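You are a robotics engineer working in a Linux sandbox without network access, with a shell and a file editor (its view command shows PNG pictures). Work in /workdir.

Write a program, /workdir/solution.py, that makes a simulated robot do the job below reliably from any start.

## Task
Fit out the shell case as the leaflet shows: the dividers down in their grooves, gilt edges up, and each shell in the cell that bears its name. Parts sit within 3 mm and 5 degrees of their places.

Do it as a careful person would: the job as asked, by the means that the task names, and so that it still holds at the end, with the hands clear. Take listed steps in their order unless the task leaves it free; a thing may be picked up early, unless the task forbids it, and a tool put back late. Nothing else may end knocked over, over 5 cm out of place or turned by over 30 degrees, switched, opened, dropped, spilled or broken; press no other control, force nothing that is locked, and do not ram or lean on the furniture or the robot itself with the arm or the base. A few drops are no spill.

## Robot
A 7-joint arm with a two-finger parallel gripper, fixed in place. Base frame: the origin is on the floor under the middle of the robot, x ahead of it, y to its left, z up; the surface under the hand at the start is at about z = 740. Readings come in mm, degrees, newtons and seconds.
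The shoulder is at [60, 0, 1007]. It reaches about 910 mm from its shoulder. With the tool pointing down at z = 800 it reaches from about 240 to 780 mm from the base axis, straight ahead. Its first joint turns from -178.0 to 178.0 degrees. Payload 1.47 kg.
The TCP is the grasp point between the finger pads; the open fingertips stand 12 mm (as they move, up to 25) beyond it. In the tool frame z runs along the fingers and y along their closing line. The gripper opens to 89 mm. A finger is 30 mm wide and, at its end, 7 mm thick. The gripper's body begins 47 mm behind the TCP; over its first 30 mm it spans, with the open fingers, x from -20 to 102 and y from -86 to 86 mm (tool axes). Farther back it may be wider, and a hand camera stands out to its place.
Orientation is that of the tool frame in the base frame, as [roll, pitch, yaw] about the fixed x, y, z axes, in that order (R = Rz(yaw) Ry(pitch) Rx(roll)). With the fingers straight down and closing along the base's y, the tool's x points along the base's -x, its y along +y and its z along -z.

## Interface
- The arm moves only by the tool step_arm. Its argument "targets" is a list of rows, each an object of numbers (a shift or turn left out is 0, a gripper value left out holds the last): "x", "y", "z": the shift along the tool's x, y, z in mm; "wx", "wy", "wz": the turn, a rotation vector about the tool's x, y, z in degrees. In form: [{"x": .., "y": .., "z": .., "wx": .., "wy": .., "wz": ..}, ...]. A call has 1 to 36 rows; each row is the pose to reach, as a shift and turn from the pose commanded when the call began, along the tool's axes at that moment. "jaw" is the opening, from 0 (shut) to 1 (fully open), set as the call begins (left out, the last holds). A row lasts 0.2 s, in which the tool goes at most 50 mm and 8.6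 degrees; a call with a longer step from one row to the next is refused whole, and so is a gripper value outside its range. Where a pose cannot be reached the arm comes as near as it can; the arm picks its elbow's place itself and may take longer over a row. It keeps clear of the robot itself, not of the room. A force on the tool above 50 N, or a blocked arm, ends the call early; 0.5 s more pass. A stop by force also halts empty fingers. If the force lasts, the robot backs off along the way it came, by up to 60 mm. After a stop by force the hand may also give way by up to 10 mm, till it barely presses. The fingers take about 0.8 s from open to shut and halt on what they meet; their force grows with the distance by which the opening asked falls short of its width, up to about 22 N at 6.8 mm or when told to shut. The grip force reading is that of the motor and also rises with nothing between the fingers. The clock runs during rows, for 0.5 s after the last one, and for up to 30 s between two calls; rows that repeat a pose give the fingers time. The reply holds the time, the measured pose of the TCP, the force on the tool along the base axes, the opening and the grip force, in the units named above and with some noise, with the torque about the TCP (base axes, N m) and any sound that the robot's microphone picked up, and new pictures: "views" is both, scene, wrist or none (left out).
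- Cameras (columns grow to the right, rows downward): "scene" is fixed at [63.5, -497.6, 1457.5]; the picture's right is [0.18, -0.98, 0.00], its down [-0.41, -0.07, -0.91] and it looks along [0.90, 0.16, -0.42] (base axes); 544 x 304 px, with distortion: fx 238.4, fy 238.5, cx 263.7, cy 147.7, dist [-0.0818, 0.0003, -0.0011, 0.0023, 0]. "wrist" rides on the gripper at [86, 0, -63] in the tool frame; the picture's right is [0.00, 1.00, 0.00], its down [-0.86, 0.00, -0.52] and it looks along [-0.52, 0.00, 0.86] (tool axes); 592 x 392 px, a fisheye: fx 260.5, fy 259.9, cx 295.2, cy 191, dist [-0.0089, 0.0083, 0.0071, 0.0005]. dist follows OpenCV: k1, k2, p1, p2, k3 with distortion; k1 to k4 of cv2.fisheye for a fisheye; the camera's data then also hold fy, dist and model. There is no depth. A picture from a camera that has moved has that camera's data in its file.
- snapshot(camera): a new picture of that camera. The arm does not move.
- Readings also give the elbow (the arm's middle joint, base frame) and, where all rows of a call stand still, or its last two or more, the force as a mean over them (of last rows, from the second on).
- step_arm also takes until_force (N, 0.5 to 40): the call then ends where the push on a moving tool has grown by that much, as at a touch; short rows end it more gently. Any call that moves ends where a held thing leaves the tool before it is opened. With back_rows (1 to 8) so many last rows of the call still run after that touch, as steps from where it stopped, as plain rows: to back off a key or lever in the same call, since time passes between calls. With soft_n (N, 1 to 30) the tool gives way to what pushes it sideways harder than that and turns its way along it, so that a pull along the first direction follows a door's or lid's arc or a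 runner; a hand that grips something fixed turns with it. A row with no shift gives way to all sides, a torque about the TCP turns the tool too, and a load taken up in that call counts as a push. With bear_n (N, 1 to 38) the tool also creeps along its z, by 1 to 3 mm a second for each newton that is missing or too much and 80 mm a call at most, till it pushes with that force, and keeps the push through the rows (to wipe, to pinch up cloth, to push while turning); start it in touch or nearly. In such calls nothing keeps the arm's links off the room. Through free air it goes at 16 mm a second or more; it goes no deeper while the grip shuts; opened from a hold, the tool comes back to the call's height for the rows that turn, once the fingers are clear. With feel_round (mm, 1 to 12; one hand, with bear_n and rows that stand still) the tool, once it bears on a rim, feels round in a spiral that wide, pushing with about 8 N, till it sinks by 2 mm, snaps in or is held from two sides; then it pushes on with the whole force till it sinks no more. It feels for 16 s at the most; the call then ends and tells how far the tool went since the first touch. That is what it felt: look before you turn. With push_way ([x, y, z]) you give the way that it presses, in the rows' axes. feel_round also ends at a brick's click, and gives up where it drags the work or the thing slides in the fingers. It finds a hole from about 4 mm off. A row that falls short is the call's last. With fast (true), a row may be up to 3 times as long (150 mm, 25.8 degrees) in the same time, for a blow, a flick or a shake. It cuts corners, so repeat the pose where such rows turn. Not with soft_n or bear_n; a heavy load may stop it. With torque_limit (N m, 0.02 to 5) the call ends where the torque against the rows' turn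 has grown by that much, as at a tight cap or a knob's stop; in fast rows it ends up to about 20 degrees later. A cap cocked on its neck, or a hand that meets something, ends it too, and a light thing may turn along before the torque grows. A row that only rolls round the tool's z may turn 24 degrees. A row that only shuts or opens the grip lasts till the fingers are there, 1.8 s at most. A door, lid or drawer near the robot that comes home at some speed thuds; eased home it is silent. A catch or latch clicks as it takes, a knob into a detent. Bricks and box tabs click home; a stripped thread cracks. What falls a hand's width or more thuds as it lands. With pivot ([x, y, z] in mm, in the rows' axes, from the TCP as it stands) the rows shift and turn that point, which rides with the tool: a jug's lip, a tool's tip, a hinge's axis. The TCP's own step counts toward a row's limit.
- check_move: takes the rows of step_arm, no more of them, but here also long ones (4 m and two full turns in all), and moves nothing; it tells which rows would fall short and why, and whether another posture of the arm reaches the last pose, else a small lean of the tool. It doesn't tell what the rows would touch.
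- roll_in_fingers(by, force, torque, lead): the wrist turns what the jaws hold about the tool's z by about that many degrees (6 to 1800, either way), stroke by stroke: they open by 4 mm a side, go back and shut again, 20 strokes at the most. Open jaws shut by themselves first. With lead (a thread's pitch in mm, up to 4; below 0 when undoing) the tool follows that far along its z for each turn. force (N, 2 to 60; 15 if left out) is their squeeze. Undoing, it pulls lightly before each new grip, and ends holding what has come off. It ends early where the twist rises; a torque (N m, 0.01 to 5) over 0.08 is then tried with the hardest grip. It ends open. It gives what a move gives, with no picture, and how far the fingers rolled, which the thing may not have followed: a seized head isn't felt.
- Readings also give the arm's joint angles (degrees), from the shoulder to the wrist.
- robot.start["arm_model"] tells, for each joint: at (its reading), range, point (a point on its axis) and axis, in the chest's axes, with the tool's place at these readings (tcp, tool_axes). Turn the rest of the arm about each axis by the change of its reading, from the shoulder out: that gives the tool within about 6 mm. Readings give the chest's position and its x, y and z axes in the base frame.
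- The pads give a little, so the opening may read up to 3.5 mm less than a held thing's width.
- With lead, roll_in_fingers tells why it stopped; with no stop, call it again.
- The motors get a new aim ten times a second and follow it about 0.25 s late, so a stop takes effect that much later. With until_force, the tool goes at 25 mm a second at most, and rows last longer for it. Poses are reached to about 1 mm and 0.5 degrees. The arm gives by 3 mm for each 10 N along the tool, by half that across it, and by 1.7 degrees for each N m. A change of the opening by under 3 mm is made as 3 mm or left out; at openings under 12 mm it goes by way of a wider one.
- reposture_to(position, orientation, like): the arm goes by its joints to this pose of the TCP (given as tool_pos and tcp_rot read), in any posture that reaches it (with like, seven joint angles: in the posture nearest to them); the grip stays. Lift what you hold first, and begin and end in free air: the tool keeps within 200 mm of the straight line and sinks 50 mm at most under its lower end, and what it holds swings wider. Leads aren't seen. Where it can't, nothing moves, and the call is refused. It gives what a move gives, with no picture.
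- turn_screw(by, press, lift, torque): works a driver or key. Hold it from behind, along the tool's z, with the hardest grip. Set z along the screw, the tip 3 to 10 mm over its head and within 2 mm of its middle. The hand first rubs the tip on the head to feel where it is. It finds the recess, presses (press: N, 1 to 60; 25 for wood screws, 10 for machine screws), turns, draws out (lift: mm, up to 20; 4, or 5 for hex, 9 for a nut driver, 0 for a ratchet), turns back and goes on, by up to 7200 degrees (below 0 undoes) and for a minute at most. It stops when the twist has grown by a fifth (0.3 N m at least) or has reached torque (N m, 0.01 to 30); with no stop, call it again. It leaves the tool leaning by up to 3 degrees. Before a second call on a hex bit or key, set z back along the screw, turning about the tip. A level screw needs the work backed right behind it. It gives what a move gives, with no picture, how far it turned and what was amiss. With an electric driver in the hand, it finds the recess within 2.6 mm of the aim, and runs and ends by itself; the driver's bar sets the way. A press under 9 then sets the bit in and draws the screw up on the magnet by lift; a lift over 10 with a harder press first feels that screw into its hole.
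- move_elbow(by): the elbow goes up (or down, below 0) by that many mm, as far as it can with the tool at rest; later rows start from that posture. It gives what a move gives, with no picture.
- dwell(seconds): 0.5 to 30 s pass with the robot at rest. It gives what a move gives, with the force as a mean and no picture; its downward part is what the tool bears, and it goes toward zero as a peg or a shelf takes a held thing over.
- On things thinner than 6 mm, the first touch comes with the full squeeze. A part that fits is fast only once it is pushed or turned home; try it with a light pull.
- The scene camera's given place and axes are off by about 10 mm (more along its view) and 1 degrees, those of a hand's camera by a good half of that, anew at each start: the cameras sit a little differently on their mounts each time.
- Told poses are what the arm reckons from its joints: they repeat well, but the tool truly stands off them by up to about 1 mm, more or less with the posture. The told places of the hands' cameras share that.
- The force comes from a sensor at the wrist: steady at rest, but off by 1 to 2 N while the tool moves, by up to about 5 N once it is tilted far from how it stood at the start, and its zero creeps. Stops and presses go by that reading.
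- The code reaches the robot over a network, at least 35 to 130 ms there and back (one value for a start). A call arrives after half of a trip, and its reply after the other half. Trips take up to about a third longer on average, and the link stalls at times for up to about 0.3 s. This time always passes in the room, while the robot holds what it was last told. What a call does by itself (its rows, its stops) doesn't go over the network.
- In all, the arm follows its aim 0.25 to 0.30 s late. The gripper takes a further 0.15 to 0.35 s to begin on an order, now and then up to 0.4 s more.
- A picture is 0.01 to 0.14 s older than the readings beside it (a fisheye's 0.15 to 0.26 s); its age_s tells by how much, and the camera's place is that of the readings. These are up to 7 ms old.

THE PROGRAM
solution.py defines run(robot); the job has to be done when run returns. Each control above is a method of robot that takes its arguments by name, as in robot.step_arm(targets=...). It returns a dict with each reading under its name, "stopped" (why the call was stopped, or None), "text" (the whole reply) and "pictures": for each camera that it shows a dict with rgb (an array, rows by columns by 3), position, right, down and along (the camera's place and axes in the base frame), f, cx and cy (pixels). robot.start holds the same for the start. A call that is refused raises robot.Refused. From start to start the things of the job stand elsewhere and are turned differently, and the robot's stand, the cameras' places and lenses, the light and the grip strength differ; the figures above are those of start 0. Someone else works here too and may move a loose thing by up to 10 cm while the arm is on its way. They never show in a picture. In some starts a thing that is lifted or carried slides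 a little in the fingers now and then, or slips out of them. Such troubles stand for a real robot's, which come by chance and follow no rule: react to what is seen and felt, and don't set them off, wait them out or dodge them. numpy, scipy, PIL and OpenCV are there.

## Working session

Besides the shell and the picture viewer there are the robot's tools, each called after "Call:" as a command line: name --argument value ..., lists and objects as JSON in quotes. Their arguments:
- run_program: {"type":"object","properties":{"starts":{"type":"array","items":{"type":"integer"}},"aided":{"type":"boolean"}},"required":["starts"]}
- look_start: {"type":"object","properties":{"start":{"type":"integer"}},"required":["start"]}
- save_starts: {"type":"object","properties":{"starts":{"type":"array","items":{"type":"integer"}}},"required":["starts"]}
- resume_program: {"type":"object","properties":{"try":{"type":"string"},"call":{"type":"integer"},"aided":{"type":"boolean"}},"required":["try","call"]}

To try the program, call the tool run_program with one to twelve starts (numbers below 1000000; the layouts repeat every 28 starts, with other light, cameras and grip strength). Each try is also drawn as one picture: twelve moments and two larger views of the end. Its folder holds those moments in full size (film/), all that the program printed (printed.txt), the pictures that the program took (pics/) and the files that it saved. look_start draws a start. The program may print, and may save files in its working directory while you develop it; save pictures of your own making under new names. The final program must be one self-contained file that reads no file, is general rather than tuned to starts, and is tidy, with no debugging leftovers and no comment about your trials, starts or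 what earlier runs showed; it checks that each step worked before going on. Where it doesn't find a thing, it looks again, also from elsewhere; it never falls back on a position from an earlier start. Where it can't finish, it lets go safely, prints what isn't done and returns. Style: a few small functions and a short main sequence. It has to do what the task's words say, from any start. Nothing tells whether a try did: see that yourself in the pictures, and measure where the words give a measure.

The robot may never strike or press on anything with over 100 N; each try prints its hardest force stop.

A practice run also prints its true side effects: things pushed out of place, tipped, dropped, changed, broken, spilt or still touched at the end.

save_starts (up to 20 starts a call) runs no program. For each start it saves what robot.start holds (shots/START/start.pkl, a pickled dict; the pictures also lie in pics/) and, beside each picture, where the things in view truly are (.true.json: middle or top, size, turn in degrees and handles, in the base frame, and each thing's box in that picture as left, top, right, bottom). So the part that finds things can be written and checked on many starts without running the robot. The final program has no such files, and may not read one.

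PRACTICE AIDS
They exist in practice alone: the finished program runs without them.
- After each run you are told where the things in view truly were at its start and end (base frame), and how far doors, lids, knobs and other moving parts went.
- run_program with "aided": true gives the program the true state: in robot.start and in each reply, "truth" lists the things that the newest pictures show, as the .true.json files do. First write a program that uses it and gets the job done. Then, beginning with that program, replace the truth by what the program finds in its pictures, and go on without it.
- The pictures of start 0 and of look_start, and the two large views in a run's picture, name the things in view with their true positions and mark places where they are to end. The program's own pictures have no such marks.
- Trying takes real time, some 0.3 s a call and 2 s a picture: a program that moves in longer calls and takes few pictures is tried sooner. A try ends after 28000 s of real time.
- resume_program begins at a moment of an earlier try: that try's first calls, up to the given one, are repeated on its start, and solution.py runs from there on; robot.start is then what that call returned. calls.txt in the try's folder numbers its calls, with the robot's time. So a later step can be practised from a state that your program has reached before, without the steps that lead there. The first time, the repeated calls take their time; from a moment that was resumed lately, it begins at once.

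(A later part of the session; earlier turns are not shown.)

```bash
cd /workdir && wc -l src/*.py && cat src/a_core.py src/b_fit.py
```

```text
  291 src/a_core.py
  124 src/b_fit.py
  269 src/c_case.py
  236 src/d_div.py
   62 src/dev.py
  148 src/e_shellsee.py
  235 src/f_shellmove.py
  143 src/g_fallen.py
   94 src/h_place.py
   27 src/x_collect.py
   25 src/x_drop.py
   36 src/x_flip.py
   53 src/x_grip.py
   53 src/x_ins.py
   49 src/x_main.py
   48 src/x_nudge.py
   25 src/x_prof.py
   51 src/x_tumble.py
    7 src/x_up.py
 1976 total
"""Fit out the shell case: long dividers, short dividers, then the nine shells.

Lengths are in mm and angles in degrees. A pose is [x, y, z, yaw, pitch, roll]; for the tool,
yaw is the heading of its camera side, and pitch and roll lean the fingers ahead and to the left.
"""
import collections
import copy
import itertools

import cv2
import numpy as np
from scipy import ndimage, optimize
from scipy.spatial.transform import Rotation

TABLE = 740.0
SHOULDER = np.array([60.0, 0.0, 1007.0])
FULL_GAP = 89.0
TEAL = np.float32([86, 130, 130])
UP = np.array([0.0, 0.0, 1.0, 0.0, 0.0, 0.0])


class Trouble(Exception):
    """A step did not work as planned."""


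# ---------------------------------------------------------------- geometry

def wrap(angle, period=360.0):
    return (angle + period / 2) % period - period / 2


def heading(angle):
    return np.array([np.cos(np.radians(angle)), np.sin(np.radians(angle))])


def bearing(vector):
    return np.degrees(np.arctan2(vector[1], vector[0]))


def azimuth(point):
    return bearing(point[:2] - SHOULDER[:2])


def distance(a, b):
    return np.hypot(a[0] - b[0], a[1] - b[1])


def unit(vectors):
    return vectors / np.linalg.norm(vectors, axis=-1, keepdims=True)


def pose_of(x, y, z, yaw=0.0, pitch=0.0, roll=0.0):
    return np.array([x, y, z, yaw, pitch, roll], float)


def axes(pose):
    return Rotation.from_euler("ZYX", [pose[3], -pose[4], pose[5]], degrees=True).as_matrix()


def tool_axes(pose):
    return axes(pose) * [1, -1, -1]


def to_world(pose, points):
    return np.asarray(points) @ axes(pose).T + pose[:3]


def to_local(pose, points):
    return (np.asarray(points) - pose[:3]) @ axes(pose)


def pose_from(position, frame, near=0.0):
    """The pose with these axes; of the yaws that are full turns apart, the one nearest to near."""
    yaw, pitch, roll = Rotation.from_matrix(frame).as_euler("ZYX", degrees=True)
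    return pose_of(*position, near + wrap(yaw - near), -pitch, roll)


def compose(a, b):
    """The pose b, given in the frame a, as a pose in the frame that a is given in."""
    return pose_from(to_world(a, b[:3]), axes(a) @ axes(b), a[3] + b[3])


def inverse(pose):
    return pose_from(to_local(pose, np.zeros(3)), axes(pose).T, -pose[3])


def relative(frame, pose):
    return compose(inverse(frame), pose)


def moved(pose, ahead=0.0, left=0.0, up=0.0, turn=0.0):
    """The pose shifted level along and across its heading, raised and turned."""
    shift = ahead * heading(pose[3]) + left * heading(pose[3] + 90)
    return pose + pose_of(*shift, up, turn)


def turned_about(pose, pivot, angle):
    return compose(pose_of(*pivot[:2], 0, angle), pose - pose_of(*pivot[:2], 0))


def aligned(pose, yaw):
    """The pose, or the same turned end for end, whichever heads nearer to the yaw."""
    return moved(pose, turn=yaw + wrap(pose[3] - yaw, 180) - pose[3])


def unwound(pose):
    """The same tool pose, with the yaw that keeps the last joint nearest to its middle."""
    return pose + pose_of(0, 0, 0, azimuth(pose) + wrap(pose[3] - azimuth(pose)) - pose[3])


def tip_length(gap):
    """How far the fingertips stand beyond the TCP; they swing on links of 55 mm."""
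    return np.sqrt(55.0 ** 2 - ((gap - 18) / 2) ** 2) - 29.7


def reachable(pose, spare=0.0):
    """Whether the arm takes this tool pose, elbow up and clear of its limits, with some to spare."""
    frame = tool_axes(pose)
    fingers = frame[:, 2]
    flange = pose[:3] - 247 * fingers - SHOULDER
    forearm = unit(flange)
    for _ in range(4):
        offset = unit(forearm - (forearm @ fingers) * fingers)
        wrist = flange - 76 * offset
        span, out = np.linalg.norm(wrist), np.hypot(*wrist[:2])
        bend = np.arccos(np.clip((span ** 2 + 351.2 ** 2 - 297.7 ** 2) / (702.4 * span), -1, 1))
        slope = np.arctan2(wrist[2], out) - bend - np.radians(12.7)
        forearm = np.r_[wrist[:2] / out * np.cos(slope), np.sin(slope)]
    near = azimuth(pose) - pose[3]
    last_joint = near + wrap(-bearing(offset @ frame) - near)
    return (160 + spare < span < 642 - spare and out > 115 + spare and abs(last_joint) < 162
            and forearm @ fingers < np.cos(np.radians(14 + spare)) and offset @ flange > 0)


# ---------------------------------------------------------------- pictures

def balanced(rgb):
    """The picture with its exposure and colour cast evened out on the teal table.

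    Values that the camera has clipped stay as bright as they are.
    """
    red, green, blue = rgb.transpose(2, 0, 1)
    table = (green > 40) & (green > 1.2 * red) & (np.abs(blue - green) < 0.14 * green)
    if table.sum() < 2000:
        return rgb
    return rgb * np.maximum(TEAL / np.median(rgb[table], axis=0), np.minimum((rgb - 150) / 100, 1))


class View:
    """A picture of the hand camera; mount is the camera's pose in the tool's frame."""

    def __init__(self, reply, mount):
        self.data = reply["pictures"]["wrist"]
        self.rgb = balanced(self.data["rgb"].astype(np.float32))
        self.tool, self.gap = measured_pose(reply), reply["finger_gap"]
        self.remount(mount)

    def remount(self, mount):
        camera = compose(self.tool, mount)
        self.mount, self.position, self.frame = mount, camera[:3], axes(camera)

    def project(self, points):
        local = (points - self.position) @ self.frame
        radius = np.hypot(local[..., 0], local[..., 1]) + 1e-9
        angle = np.arctan2(radius, local[..., 2])
        scale = angle * np.polyval([*self.data["dist"][::-1], 1], angle ** 2) / radius
        focal, middle = [self.data["f"], self.data["fy"]], [self.data["cx"], self.data["cy"]]
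        return local[..., :2] * scale[..., None] * focal + middle

    def sees(self, points):
        """Which points lie inside the picture and not behind the hand."""
        pixels = self.project(points)
        height, width = self.rgb.shape[:2]
        inside = (pixels[..., 1] > 3) & (pixels[..., 1] < height - 45)
        inside &= np.hypot(pixels[..., 0] - width / 2, pixels[..., 1] - height / 2) < 0.47 * width
        eye = to_local(self.tool, self.position)
        ray = to_local(self.tool, points) - eye
        for front in (17.0, -17.0):
            part = (front - eye[0]) / np.minimum(ray[..., :1], -1e-6)
            hit = eye + ray * part
            side, above_tip = np.abs(hit[..., 1]) - self.gap / 2, hit[..., 2] + tip_length(self.gap)
            inside &= ~((part[..., 0] < 1) & (above_tip > -3) & (side > -5)
                        & (side < np.where(above_tip > 36, 60, 16)))
        return inside

    def colours(self, points):
        return sample(self.rgb, self.project(points))


def sample(image, pixels):
    pixels = pixels.astype(np.float32)
    return cv2.remap(image, pixels[..., 0], pixels[..., 1], cv2.INTER_LINEAR)


def grid(pose, half_x, half_y, step):
    """A raster of points in the pose's plane; columns run along its x, rows along its y."""
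    x, y = np.meshgrid(np.arange(-half_x, half_x + step / 2, step),
                       np.arange(-half_y, half_y + step / 2, step))
    return to_world(pose, np.dstack([x, y, 0 * x]))


# ---------------------------------------------------------------- the arm

def measured_pose(reply):
    frame = Rotation.from_euler("xyz", reply["tcp_rot"], degrees=True).as_matrix() * [1, -1, -1]
    place = np.array(reply["tool_pos"])
    return pose_from(place, frame, azimuth(place) - reply["joint angles"][6])


def told_mount(reply):
    camera = reply["pictures"]["wrist"]
    frame = np.array([camera[key] for key in ("right", "down", "along")]).T
    return relative(measured_pose(reply), pose_from(camera["position"], frame))


class Arm:
    """Moves the tool to poses in the base frame; aim is the pose last commanded."""

    def __init__(self, robot):
        self.robot, self.reply = robot, robot.start
        self.aim, self.mount = self.pose, told_mount(self.reply)

    @property
    def pose(self):
        return measured_pose(self.reply)

    @property
    def gap(self):
        return self.reply["finger_gap"]

    @property
    def force(self):
        return np.array(self.reply["force"])

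    @property
    def holding(self):
        return self.gap > 3 and self.reply["grip_force"] > 8

    def follow(self, poses, **options):
        """Run the poses as the rows of one call. True if the call was stopped early."""
        frame, rows = tool_axes(self.aim), []
        for pose in poses:
            turn = Rotation.from_matrix(frame.T @ tool_axes(pose)).as_rotvec(degrees=True)
            shift = (pose - self.aim)[:3] @ frame
            rows.append(dict(zip(("x", "y", "z", "wx", "wy", "wz"), np.r_[shift, turn].tolist())))
        self.reply = self.robot.step_arm(targets=rows, **options)
        stopped = self.reply["stopped"] is not None
        way = np.concatenate([np.linspace(*row, 50) for row in zip([self.aim, *poses], poses)])
        self.aim = way[np.linalg.norm(way - self.pose, axis=1).argmin() if stopped else -1]
        if np.any(np.abs(self.pose - self.aim) > [6, 6, 6, 3, 3, 3]):
            self.aim, stopped = self.pose, True
        return stopped

    def slide(self, goal, step=40.0, **options):
        """Go straight to the goal, by at most step a row. True if stopped on the way."""
        change = goal - self.aim
        count = max(np.linalg.norm(change[:3]) / step, np.abs(change[3:]).sum() / 8, 1)
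        poses = np.linspace(self.aim, goal, int(np.ceil(count)) + 1)[1:]
        return any(self.follow(poses[i:i + 20], **options) for i in range(0, len(poses), 20))

    def go(self, goal, step=40.0, **options):
        if self.slide(goal, step, **options):
            raise Trouble(f"the arm stopped on its way: {self.reply['stopped']}")

    def feel_down(self, goal, beyond, force=3.0):
        """Come down on the goal, or up to beyond it. Gives how far over it something was met."""
        for height, step in ((5, 3), (-beyond, 1.5)):
            if self.aim[2] > goal[2] + height:
                if self.slide(goal + height * UP, step, until_force=force):
                    break
        return self.pose[2] - goal[2]

    def open_to(self, gap, pose=None):
        poses = [self.aim if pose is None else pose] * 2
        self.follow(poses, jaw=float(np.clip(gap / FULL_GAP, 0, 1)))

    def straighten(self):
        """Take the present pose anew with the elbow up, in line with the shoulder and the hand."""
        way = azimuth(self.aim)
        like = [way, 10, 0, 120, 0, 50, wrap(way - self.aim[3])]
        try:
            self.reply = self.robot.reposture_to(position=self.reply["tool_pos"],
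                                                 orientation=self.reply["tcp_rot"],
                                                 like=np.float64(like).tolist())
        except self.robot.Refused:
            return
        self.aim = self.pose

    def look(self):
        self.follow([self.aim] * 2, views="wrist")
        return View(self.reply, self.mount)


# ---------------------------------------------------------------- finding things by colour

def tint(rgb):
    """Red over green, blue over green and brightness, all as logarithms."""
    red, green, blue = np.moveaxis(np.log(rgb + 12), -1, 0)
    return np.stack([red - green, blue - green, (red + green + blue) / 3], axis=-1)


def paint(usual, spread):
    """A function that tells how like this tint a colour is, from 0 to 1."""
    return lambda rgb: np.exp(-0.5 * np.sum(((tint(rgb) - usual) / spread) ** 2, axis=-1))


CLOTH = paint((-0.38, 0.00, 4.8), (0.12, 0.08, 1.0))
FELT = paint((-0.37, 0.29, 4.8), (0.16, 0.11, 1.0))
ROSEWOOD = paint((0.42, -0.15, 4.2), (0.22, 0.12, 0.7))
PAPER = paint((-0.03, -0.02, 5.3), (0.10, 0.08, 0.5))


def gold(rgb):
    return np.clip((np.minimum(rgb[..., 0], rgb[..., 1]) - rgb[..., 2] - 40) / 50, 0, 1)


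def patch(half_x, half_y, x=0.0, y=0.0, step=2.0):
    return grid(pose_of(x, y, 0), half_x, half_y, step).reshape(-1, 3)


def border(half_x, half_y):
    return np.concatenate([patch(half_x, 0, y=side * half_y) for side in (-1, 1)]
                          + [patch(0, half_y, x=side * half_x) for side in (-1, 1)])


def everywhere(points):
    return True


def search(view, pattern, area, half, step, turns, allowed=everywhere, telling=everywhere):
    """Where in the area a pattern of (paint, weight, spots) shows best; gives score and pose.

    Allowed tells where its middle may lie, and telling which points of the view count.
    """
    margin = int(max(np.linalg.norm(spots, axis=1).max() for *_, spots in pattern) / step) + 1
    points = grid(area, half[0] + margin * step, half[1] + margin * step, step)
    colours, seen = view.colours(points), view.sees(points) & telling(points)
    maps = {like: np.float32(like(colours) * seen) for like in {part[0] for part in pattern}}
    middles = points[margin:-margin, margin:-margin]
    wanted = allowed(middles)
    found = []
    for turn in turns:
        kernels = {like: np.zeros((2 * margin + 1,) * 2, np.float32) for like in maps}
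        for like, weight, spots in pattern:
            cells = np.rint(to_world(pose_of(0, 0, 0, turn), spots) / step).astype(int) + margin
            np.add.at(kernels[like], (cells[:, 1], cells[:, 0]), weight / len(spots))
        scores = wanted * sum(cv2.matchTemplate(maps[p], kernels[p], cv2.TM_CCORR) for p in maps)
        best = np.unravel_index(scores.argmax(), scores.shape)
        found.append((scores[best], pose_of(*middles[best], area[3] + turn)))
    return best_of(found)


def best_of(scored):
    return max(scored, key=lambda item: item[0])


# ---------------------------------------------------------------- measuring things by their edges

def edge(start, end, across, channel, spacing=4.0):
    """Rows of [point, direction, across, channel]; the colour channel rises across the edge."""
    start, end = np.array(start, float), np.array(end, float)
    points = np.linspace(start, end, max(int(np.linalg.norm(end - start) / spacing) + 1, 3))
    return np.array([[point, unit(end - start), across, channel] for point in points])


def trace(view, pose, edges, reach):
    """Look within reach (pixels) of each edge point; gives edges, pixels found and normals."""
    points = to_world(pose, edges[:, 0])
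    pixels = view.project(points)
    along, across = (view.project(points + edges[:, i] @ axes(pose).T) - pixels for i in (1, 2))
    normals = unit(along)[:, ::-1] * [1, -1]
    normals *= np.sign(np.sum(normals * across, axis=1, keepdims=True))
    steps = np.arange(-reach - 3, reach + 3.1, 0.5)
    lines = pixels[:, None] + normals[:, None] * steps[:, None]
    profiles = np.einsum("nkc,nc->nk", sample(view.rgb, lines), edges[:, 3])
    rise = ndimage.gaussian_filter1d(profiles, 1.8, order=1)[:, 5:-5]
    peak = rise[:, 1:-1].argmax(axis=1) + 1
    before, top, after = (rise[np.arange(len(peak)), peak + i] for i in (-1, 0, 1))
    found = view.sees(points) & (top > 1.2) & (top >= np.maximum(before, after))
    shift = steps[peak + 5] + 0.25 * (before - after) / np.minimum(before - 2 * top + after, -1e-6)
    return edges[found], (pixels + normals * shift[:, None])[found], normals[found]


def fit(views, model, pose, freedom, reaches=(14, 6, 3), loose_mount=False):
    """Fit the model's edges to the views; gives the share that fits, and the pose.

    Freedom is how far each value of the pose may be off, along the pose's own axes. The share is
    the smaller of those for edges that face along x and along y.
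    """
    scale = np.r_[freedom, np.array([6, 6, 8, 1, 1, 1]) * loose_mount]
    mount, change = views[0].mount, np.zeros(12)

    def placed(change):
        for view in views:
            view.remount(compose(mount, (change * scale)[6:]))
        return compose(pose, (change * scale)[:6])

    def misses(place):
        return np.concatenate([
            np.sum((view.project(to_world(place, found[:, 0])) - pixels) * normals, axis=1)
            for view, (found, pixels, normals) in zip(views, traces)])

    def count(edges):
        return np.bincount(np.abs(edges[:, 2, :2]).argmax(axis=1), minlength=2)

    place = pose
    for reach in reaches:
        edges = [model(to_local(place, view.position)) for view in views]
        traces = [trace(view, place, rows, reach) for view, rows in zip(views, edges)]
        change = optimize.least_squares(lambda c: np.r_[misses(placed(c)) * 6 / reach, c], change,
                                        loss="soft_l1" if reach > 4 else "cauchy", xtol=1e-4).x
        place = placed(change)
    in_view = sum(count(e[view.sees(to_world(place, e[:, 0]))]) for view, e in zip(views, edges))
    fitting = count(np.concatenate([found for found, *_ in traces])[np.abs(misses(place)) < 1])
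    return (fitting / np.maximum(in_view, 3)).min(), place
```

```bash
cd /workdir && cat src/c_case.py src/d_div.py
```

```text
# ---------------------------------------------------------------- the case and the leaflet

RIM, FLOOR = 774.0, 746.7
OUTSIDE, INSIDE = np.array([130.0, 112.0]), np.array([118.0, 100.0])
CELL = np.array([81.0, 69.0])
WHOLE_TABLE = pose_of(560, 80, RIM), (340, 660)
GILT = np.array([0.5, 0.5, -1])
LEVEL = np.array([10, 10, 0, 3, 0, 0])
CASE = [(FELT, 0.4, patch(96, 78, step=6)), (ROSEWOOD, 0.4, border(124, 106)),
        (CLOTH, 0.2, border(146, 128))]
LEAFLET = [(PAPER, 0.6, patch(2, 204, x=6)), (CLOTH, 0.4, patch(4, 204, x=-9)),
           (PAPER, -0.1, patch(2, 8, 6, 224)), (PAPER, -0.1, patch(2, 8, 6, -224))]


def case_edges(eye, divided=False):
    """The edges of the case's rim as seen from eye (origin on the rim), and of its gilt grid."""
    edges = []
    for axis, side in itertools.product((0, 1), (-1, 1)):
        out, along, pitch = np.eye(3)[axis] * side, np.eye(3)[1 - axis], CELL[1 - axis]
        lines = [(OUTSIDE[axis], (-1, eye @ out < OUTSIDE[axis], 0)), (INSIDE[axis], (1, 0, -0.5))]
        lines += [(CELL[axis] / 2 - 3 * face, face * GILT) for face in (-1, 1)] * divided
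        for (offset, channel), cell in itertools.product(lines, (-1, 0, 1)):
            middle, half = out * offset + along * pitch * cell, along * (pitch / 2 - 8)
            edges.append(edge(middle - half, middle + half, out, channel))
    return np.concatenate(edges)


def in_case(case, points, margin=0):
    return np.all(np.abs(to_local(case, points)[..., :2]) < OUTSIDE + margin, axis=-1)


def cell_middle(case, points):
    """The middle of the nearest cell, in the case's frame."""
    return np.clip(np.rint(to_local(case, points)[..., :2] / CELL), -1, 1) * CELL


def against_ground(view, case, points):
    """Which points the camera sees against the cloth or a cell's floor, not the case's wood."""
    rays = points - view.position
    ends = [view.position + rays * (z - view.position[2]) / rays[..., 2:] for z in (FLOOR, RIM)]
    middle = cell_middle(case, ends[0])
    in_cell = [np.abs(to_local(case, end)[..., :2] - middle) < CELL / 2 - 4 for end in ends]
    return np.all(in_cell, axis=(0, -1)) | ~(in_case(case, ends[0], 2) | in_case(case, ends[1], 2))


def label_score(view, case):
    """How white the strips are where the names stand, if the case reads this way round."""
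    strips = np.stack([patch(100, 3, y=row * CELL[1] + 25) for row in (-1, 0)])
    points = to_world(case - (RIM - FLOOR) * UP, strips)
    return np.sum(PAPER(view.colours(points)) * view.sees(points))


def spot_case(view):
    score, case = search(view, CASE, *WHOLE_TABLE, 5, range(0, 180, 4))
    return case if score > 0.4 else None


def spot_leaflet(view):
    """The middle of the leaflet's lower front edge, heading into the leaflet."""
    score, foot = search(view, LEAFLET, pose_of(820, 100, TABLE), (150, 450), 3, range(-30, 31, 2))
    return foot if score > 0.72 else None


# ---------------------------------------------------------------- keeping clear

def box(pose, half_x, half_y, height):
    """An obstacle that stands on the table: the pose of its middle, and its half sizes."""
    return pose_of(*pose[:2], TABLE + height / 2, pose[3]), np.array([half_x, half_y, height / 2])


def hand_points(gap):
    """Points on the fingers, their links, the hand's body and its camera, in the tool's frame."""
    tip, inner = -tip_length(gap), gap / 2
    blocks = [(np.linspace(-15, 15, 7), [inner, inner + 7], tip + np.arange(0, 37, 4)),
              ([-8, -3, 3, 8], [inner + 13.8], tip + np.arange(8, 37, 4)),
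              ([-15, 0, 15], [inner + 14, inner + 24], [tip + 40]),
              ([-20, 0, 20], [0, inner + 20, inner + 42], [47, 85]),
              ([-40, 40], [0, 40], [80, 160, 240]), ([70, 104], [0, 22], [45, 85]),
              ([-85], [0, 25], [110, 190])]
    half = np.array([point for block in blocks for point in itertools.product(*block)])
    return np.r_[half, half * [1, -1, 1]]


def clearance(pose, gap, obstacles):
    """How near the hand comes to any of the obstacles; below zero it runs into one."""
    points, nearest = to_world(pose, hand_points(gap)), np.inf
    for middle, half in obstacles:
        beyond = np.abs(to_local(middle, points)) - half
        gaps = np.linalg.norm(np.maximum(beyond, 0), axis=1) + np.minimum(beyond.max(axis=1), 0)
        nearest = min(nearest, gaps.min())
    return nearest


def walls(case, divided=True):
    """The case's walls, and its dividers, as obstacles."""
    lines = [(124, 0, 6, 112), (0, 106, 130, 6), *[(40.5, 0, 3, 100), (0, 34.5, 118, 3)] * divided]
    return [box(moved(case, x * side, y * side), half_x, half_y, RIM - TABLE)
            for x, y, half_x, half_y in lines for side in (-1, 1)]


def leaning_face(foot):
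    """The leaflet as an obstacle, with some room to spare."""
    face = compose(foot + pose_of(0, 0, 0, 0, -25), pose_of(90, 0, 150))
    return face, np.array([100.0, 222.0, 170.0])


# ---------------------------------------------------------------- looking around

CRUISE = 850.0
SWERVES = sorted(itertools.product((0, 30, -30, 60, -60, -100, -150), (0, 0.5, 1)),
                 key=lambda swerve: abs(swerve[0]) + 140 * swerve[1])
STATIONS = [pose_of(*(SHOULDER[:2] + out * heading(way)), z, way, pitch)
            for way, out, z, pitch in ((45, 540, 990, 33), (10, 540, 990, 33), (-25, 540, 990, 33),
                                       (-40, 400, 980, 0), (0, 400, 980, 0), (40, 400, 980, 0))]


class Bench:
    """The arm, and where things were last seen."""

    def __init__(self, robot):
        self.arm = Arm(robot)
        self.case = self.leaflet = self.rack = self.taken_at = self.in_hand = None
        self.rack_turn, self.divided = 0, False
        self.shells, self.fallen = {}, set()

    def move_case(self, case):
        """Note a new place of the case, and of the shells that lie in it."""
        for shell, pose in self.shells.items():
            if in_case(self.case, pose[:3]):
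                self.shells[shell] = compose(case, relative(self.case, pose))
        self.case = case

    def leave(self, place):
        """Note where the shell in the hand is left; if it is gone already, it has fallen."""
        if not self.arm.holding:
            self.fallen.add(self.in_hand)
        self.shells[self.in_hand], self.in_hand = place, None

    def allows(self, pose, gap=FULL_GAP, spare=0.0):
        return reachable(pose, spare) and (
            self.leaflet is None or clearance(pose, gap, [leaning_face(self.leaflet)]) > 0)

    def route(self, start, goal):
        """Poses by way of which the tool crosses over: straight, swerving, or leaning less."""
        steps = np.linspace(0, 1, 6)[1:, None]
        for spare, (out, upright), part in itertools.product((8, 0), SWERVES, (0.25, 0)):
            vias = [start + t * (goal - start) for t in (part, 1 - part)]
            vias = [via + pose_of(*out * heading(azimuth(via)), 2 * upright * via[4], 0,
                                  -upright * via[4]) for via in vias]
            legs = [(start, vias[0], 0), (*vias, spare), (goal, vias[1], 0)]
            if all(self.allows(pose, self.arm.gap, margin)
                   for a, b, margin in legs for pose in a + steps * (b - a)):
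                return vias if out or upright else []
        return []

    def travel(self, goal, height):
        """Rise to the height, cross over, and go on to the goal."""
        arm = self.arm
        ends = [np.r_[p[:2], max(p[2], height), p[3:]] for p in (arm.aim, goal)]
        for pose in (ends[0], *self.route(*ends), ends[1], goal):
            if np.abs(pose - arm.aim).max() > 0.05:
                arm.go(pose)
        arm.aim = arm.aim + 0.3 * (arm.pose - arm.aim)

    def look_from(self, pose):
        arm = self.arm
        joints = arm.reply["joint angles"]
        if not arm.holding and (abs(joints[2]) > 50 or joints[5] < 0):
            way = azimuth(arm.aim)
            arm.slide(np.r_[arm.aim[:2], max(arm.aim[2], CRUISE), arm.aim[3:]])
            arm.slide(pose_of(*(SHOULDER[:2] + 420 * heading(way)), 960, way))
            arm.straighten()
        self.travel(pose, CRUISE)
        return self.arm.look()

    def look_down(self, target, height, pitches=(25, 33, 15, 5), yaws=None):
        """Look with the camera at this height straight over the target, or as near as it gets."""
        yaws = azimuth(target) + np.array([0, 40, -40, 80, -80]) if yaws is None else yaws
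        for back, yaw, pitch in itertools.product(range(0, 301, 20), yaws, pitches):
            pose = unwound(pose_of(*target[:2], TABLE + height, yaw, pitch))
            pose[:3] -= axes(pose) @ [86, 0, 63] + np.r_[back * heading(azimuth(target)), 0]
            if pose[2] > RIM + 35 and self.allows(pose):
                return self.look_from(pose)
        raise Trouble("there is no place to look from")

    def seek(self, what, spot, near=None, views=()):
        """Try spot on the views at hand, from over the last known place, then from all around."""
        close = (self.look_down(near, 260) for _ in range(near is not None))
        for view in itertools.chain(views, close, map(self.look_from, STATIONS)):
            found = spot(view)
            if found is not None:
                return found
        raise Trouble(f"{what} is not to be seen")


def calibrate(bench):
    """Look at the case from all sides, for its place and the true mounting of the camera."""
    for _ in range(4):
        rough = bench.seek("the case", spot_case, bench.case, [bench.look_down(bench.case, 250)])
        views = [bench.look_down(rough, 250)]
        for turn, height, ahead, left in ((-120, 900, -10, 0), (-120, 835, -25, 0), (0, 835, -25, 0),
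                                          (0, 880, -25, -140), (0, 920, 0, 0), (0, 880, -25, 140),
                                          (120, 900, -10, 0), (120, 835, -25, 0)):
            pose = moved(pose_of(*rough[:2], height, azimuth(rough) + turn), ahead, left)
            if bench.allows(pose):
                views.append(bench.look_from(pose))
        share, case = fit(views, case_edges, rough, LEVEL, (20, 10, 5, 3), loose_mount=True)
        bench.case = max((case, moved(case, turn=180)), key=lambda c: label_score(views[0], c))
        if share > 0.8:
            bench.arm.mount = views[0].mount
            return
    raise Trouble("the case cannot be measured")


def get_bearings(bench):
    views = [bench.look_from(pose) for pose in STATIONS[:2]][::-1]
    bench.leaflet = bench.seek("the leaflet", spot_leaflet, views=views)
    bench.case = bench.seek("the case", spot_case, views=views)
    calibrate(bench)


def sees_case(bench, view):
    """Measure the case anew in this view. False if it is not where it was."""
    share, case = fit([view], lambda eye: case_edges(eye, bench.divided), bench.case,
                      [10, 10, 2, 3, 0.5, 0.5])
    if share > 0.55:
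        bench.move_case(pose_of(*case[:2], RIM, case[3]))
    return share > 0.55


def find_case(bench):
    """Look down on the case and measure it, wherever it stands now."""
    for _ in range(3):
        view = bench.look_down(bench.case, 230)
        if sees_case(bench, view):
            return view
        bench.move_case(aligned(bench.seek("the case", spot_case, bench.case, [view]), bench.case[3]))
    raise Trouble("the case cannot be measured")


def close_on(bench, gap, what):
    """Close the fingers to this gap, and check that they hold something."""
    bench.taken_at = bench.arm.aim
    bench.arm.open_to(gap)
    if not bench.arm.holding:
        raise Trouble(f"the fingers did not get {what}")


def withdraw(arm):
    arm.slide(np.r_[arm.aim[:2], max(arm.aim[2], RIM + 40), arm.aim[3:]], 12)


def let_go(bench):
    """Set down whatever is held where it was taken from, and lift the hand clear."""
    arm = bench.arm
    try:
        if arm.holding:
            if distance(arm.aim, bench.taken_at) > 3:
                bench.travel(bench.taken_at + 50 * UP, CRUISE)
            arm.feel_down(bench.taken_at, 2)
    except Trouble:
        arm.feel_down(np.r_[arm.aim[:2], TABLE, arm.aim[3:]], 0)
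    if bench.in_hand:
        bench.leave(pose_of(*arm.pose[:2], TABLE))
    if arm.holding:
        arm.open_to(arm.gap + 5)
    withdraw(arm)


# ---------------------------------------------------------------- the dividers

HALF_LENGTH = {"long": 122.5, "short": 104.5}
GROOVES = [("long", pose_of(0, 34.5, 0)), ("long", pose_of(0, -34.5, 0)),
           ("short", pose_of(40.5, 0, 0, 90)), ("short", pose_of(-40.5, 0, 0, 90))]
DIVIDER_GAP, SLOT_PITCH = 28.0, 48.0


def divider_pattern(kind):
    half = HALF_LENGTH[kind]
    pattern = [(gold, 0.6, patch(half, 0))]
    for side in (-1, 1):
        pattern += [(gold, -0.3, patch(half, 0, y=9 * side)),
                    (gold, 0.2, patch(6, 0, x=(half - 9) * side)),
                    (gold, -0.2, patch(6, 1, x=(half + 10) * side))]
    return pattern


def divider_edges(kind):
    """The outline of the gilt edge, which the notches cut into three on a long divider."""
    half = HALF_LENGTH[kind]
    edges = []
    for start, end in np.reshape([-half, *[-44, -37, 37, 44] * (kind == "long"), half], (-1, 2)):
        edges += [edge((start + 3, y, 0), (end - 3, y, 0), (0, -y / 3, 0), GILT) for y in (-3, 3)]
        edges += [edge((x, -1, 0), (x, 1, 0), (inward, 0, 0), GILT)
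                  for x, inward in ((start, 1), (end, -1))]
    return lambda eye: np.concatenate(edges)


def measure_divider(view, kind, near):
    """The pose of the middle of the gilt edge, if a divider of this kind stands near there."""
    score, rough = search(view, divider_pattern(kind), near, (30, 12), 1.5, np.arange(-3, 3.1, 0.75))
    for start in (rough, near) * int(score > 0.25):
        share, pose = fit([view], divider_edges(kind), start, LEVEL, (8, 5, 3))
        if share > 0.7:
            return pose
    return None


def spot_rack(view, case):
    """Roughly the pose of one of the dividers that stand outside the case."""
    score, line = search(view, divider_pattern("short"), *WHOLE_TABLE, 3, range(0, 180, 2),
                         lambda points: ~in_case(case, points))
    return line if score > 0.35 else None


def racked_dividers(bench, count):
    """The kinds and poses of the dividers in the rack, from the nearest to the farthest."""
    found = []
    for height in (240, 290, 200):
        line = bench.seek("the rack", lambda view: spot_rack(view, bench.case), bench.rack)
        view, found = bench.look_down(line, height), []
        line = search(view, divider_pattern("short"), line, (30, 24), 2, range(-8, 9))[1]
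        for slot in range(-3, 4):
            for kind in HALF_LENGTH:
                pose = measure_divider(view, kind, moved(line, left=SLOT_PITCH * slot))
                if pose is not None and not in_case(bench.case, pose[:3]):
                    found.append((kind, pose))
                    break
        if len(found) >= count:
            break
    if found:
        bench.rack = np.mean([pose for _, pose in found], axis=0)
    return sorted(found, key=lambda item: distance(item[1], SHOULDER))


def divider_grips():
    """Tool poses in a divider's frame, the handiest first."""
    grips = []
    for offset, pitch in itertools.product((13, 6, 0, -8, -20, -30, -45, -60), range(0, 41, 5)):
        lean = pose_of(offset, 0, -23 if offset > -50 else -17, 0, pitch)
        grip = compose(lean + 15 * np.sin(np.radians(pitch)) * UP, tip_length(6) * UP)
        grips.append((abs(pitch - 24) + abs(offset - 13 + pitch / 3), grip))
    return [grip for _, grip in sorted(grips, key=lambda item: item[0])]


def gripping_pose(bench, divider, grip, obstacles=()):
    """A tool pose that holds the divider so, from either end, with room to lift it; or None."""
    poses = [unwound(compose(moved(divider, turn=turn), grip)) for turn in (0, 180)]
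    for pose in sorted(poses, key=lambda pose: abs(pose[3] - azimuth(pose))):
        if bench.allows(pose) and bench.allows(pose + 60 * UP) and clearance(pose, 14, obstacles) > 2:
            return pose
    return None


def seating_pose(bench, kind, groove, grip):
    around = walls(bench.case, False) + walls(bench.case)[6:] * (kind == "short")
    return gripping_pose(bench, compose(bench.case, groove), grip, around)


def plan_divider(bench, kind, divider, groove):
    """A grip that suits both where the divider stands and its groove; or None."""
    return next((grip for grip in divider_grips() if gripping_pose(bench, divider, grip) is not None
                 and seating_pose(bench, kind, groove, grip) is not None), None)


def grip_divider(bench, kind, divider, grip, pose):
    """Measure the divider once more from just over the tool pose, and take hold of it."""
    arm = bench.arm
    arm.open_to(50)
    divider = measure_divider(bench.look_from(pose + 60 * UP), kind, divider)
    if divider is None:
        raise Trouble(f"the {kind} divider is no longer where it was")
    pose = compose(aligned(divider, pose[3]), grip)
    arm.open_to(DIVIDER_GAP)
    arm.go(pose + 30 * UP)
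    arm.go(pose, 3, until_force=5)
    close_on(bench, 0, f"the {kind} divider")


def turn_rack(bench, handle, angles):
    """Turn the rack on the spot, by the first of the angles that suits, holding a short divider."""
    side = np.sign(to_local(handle, bench.rack_middle[:3])[1])
    middle = moved(handle, left=1.5 * SLOT_PITCH * side)
    for angle, grip in itertools.product(angles, divider_grips()):
        start = gripping_pose(bench, handle, grip)
        turns = np.linspace(0, angle, 20)
        if start is not None and all(bench.allows(turned_about(start, middle, t)) for t in turns):
            grip_divider(bench, "short", handle, grip, start)
            stopped = bench.arm.follow([turned_about(bench.arm.aim, middle, t) for t in turns[1:]],
                                       until_force=12)
            bench.rack_turn += bench.arm.aim[3] - bench.taken_at[3]
            bench.arm.open_to(DIVIDER_GAP)
            withdraw(bench.arm)
            if not stopped:
                return
            break
    raise Trouble("the rack cannot be turned")


def fetch_divider(bench, kind, groove, left):
    """Take the farthest divider of this kind out of the rack, which holds so many; gives the grip.

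    A rack that is partly out of reach is turned, and turned back before the last one is taken.
    """
    for _ in range(4):
        racked = racked_dividers(bench, left)
        divider = next((pose for name, pose in racked[::-1] if name == kind), None)
        if divider is None:
            raise Trouble(f"there is no {kind} divider in the rack")
        if len(racked) == len(GROOVES):
            bench.rack_middle = bench.rack
        grip = plan_divider(bench, kind, divider, groove)
        if len(racked) == 1 and abs(bench.rack_turn) > 8:
            turn_rack(bench, divider, [-bench.rack_turn])
        elif grip is None:
            turn_rack(bench, racked[0][1], [
                angle for angle in sorted(range(-90, 91, 10), key=abs)[1:] if all(
                    plan_divider(bench, name, turned_about(pose, bench.rack_middle, angle * share),
                                 groove) is not None
                    for name, pose in racked for share in (0.65, 1))])
        else:
            grip_divider(bench, kind, divider, grip, gripping_pose(bench, divider, grip))
            return grip
    raise Trouble(f"the {kind} divider is out of reach")


def aim_divider(bench, kind, groove, grip):
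    """Bring the held divider just over its groove; gives the tool pose that seats it."""
    arm, held = bench.arm, inverse(grip)
    for _ in range(3):
        pose = seating_pose(bench, kind, groove, grip)
        if pose is None:
            break
        bench.travel(pose + 45 * UP, RIM + 55)
        view = arm.look()
        if not sees_case(bench, view):
            find_case(bench)
            continue
        divider = fit([view], divider_edges(kind), compose(view.tool, held), [4, 2, 0, 1, 0, 0],
                      (10, 5, 3))[1]
        held = relative(view.tool, divider)
        dbg('held', compose(grip, held), arm.gap)
        pose = compose(aligned(compose(bench.case, groove), pose[3]), inverse(held))
        arm.go(pose + 33 * UP, 10)
        return pose
    raise Trouble(f"the {kind} divider cannot be brought over its groove")


def lower_divider(arm, seat):
    """Lower the divider into its groove, trying a little to each side where it catches."""
    for shift in ((0, 0), (0, 0.6), (0, -0.6), (0.7, 0), (-0.7, 0), (0, 0), (0, 1.3), (0, -1.3),
                  (1.5, 0), (-1.5, 0), (2.5, 0), (-2.5, 0)):
        pose = moved(seat, *shift)
        arm.slide(pose + min(arm.aim[2] + 2.5 - seat[2], 33) * UP)
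        arm.slide(pose - UP, 1, until_force=2.2)
        if 2 < arm.pose[2] - seat[2] < 20:
            dbg('  push', round(arm.pose[2] - seat[2], 1))
            arm.slide(pose - UP, 1, until_force=7)
        dbg('  lower', shift, round(arm.pose[2] - seat[2], 1), arm.reply['force'], arm.reply['ft_torque'])
        if not arm.holding:
            break
        if arm.pose[2] < seat[2] + 5:
            return
    raise Trouble("the divider does not go into its groove")


def pressed_home(bench, kind, groove):
    """Press on the gilt edge with shut fingers. True if it is level with the rim."""
    arm = bench.arm
    seats = (seating_pose(bench, kind, groove, grip) for grip in divider_grips())
    seat = next((seat for seat in seats if seat is not None), None)
    if seat is None:
        raise Trouble(f"the {kind} divider is out of reach in the case")
    touch = seat + (RIM - to_world(seat, [-15, 0, -tip_length(0)])[2]) * UP
    arm.open_to(0)
    bench.travel(touch + 15 * UP, CRUISE)
    height = arm.feel_down(touch, 5, 8)
    withdraw(arm)
    dbg('pressed', round(height, 1))
    return abs(height) < 2


def fit_divider(bench, index):
    """Set a divider into its groove, until it is seen and felt to be down in it."""
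    kind, groove = GROOVES[index]
    arm = bench.arm
    for _ in range(4):
        arm.open_to(FULL_GAP)
        divider = measure_divider(find_case(bench), kind, compose(bench.case, groove))
        if divider is None:
            grip = fetch_divider(bench, kind, groove, len(GROOVES) - index)
        elif distance(divider, compose(bench.case, groove)) < 2.5 and pressed_home(bench, kind, groove):
            dbg('seated', compose(inverse(compose(bench.case, groove)), divider))
            return
        else:
            grip = plan_divider(bench, kind, divider, groove)
            grip_divider(bench, kind, divider, grip, gripping_pose(bench, divider, grip))
        arm.go(arm.aim + 15 * UP, 5)
        arm.go(arm.aim + 35 * UP, 15)
        lower_divider(arm, aim_divider(bench, kind, groove, grip))
        arm.open_to(14)
        withdraw(arm)
    raise Trouble(f"the {kind} divider is not down in its groove")
```

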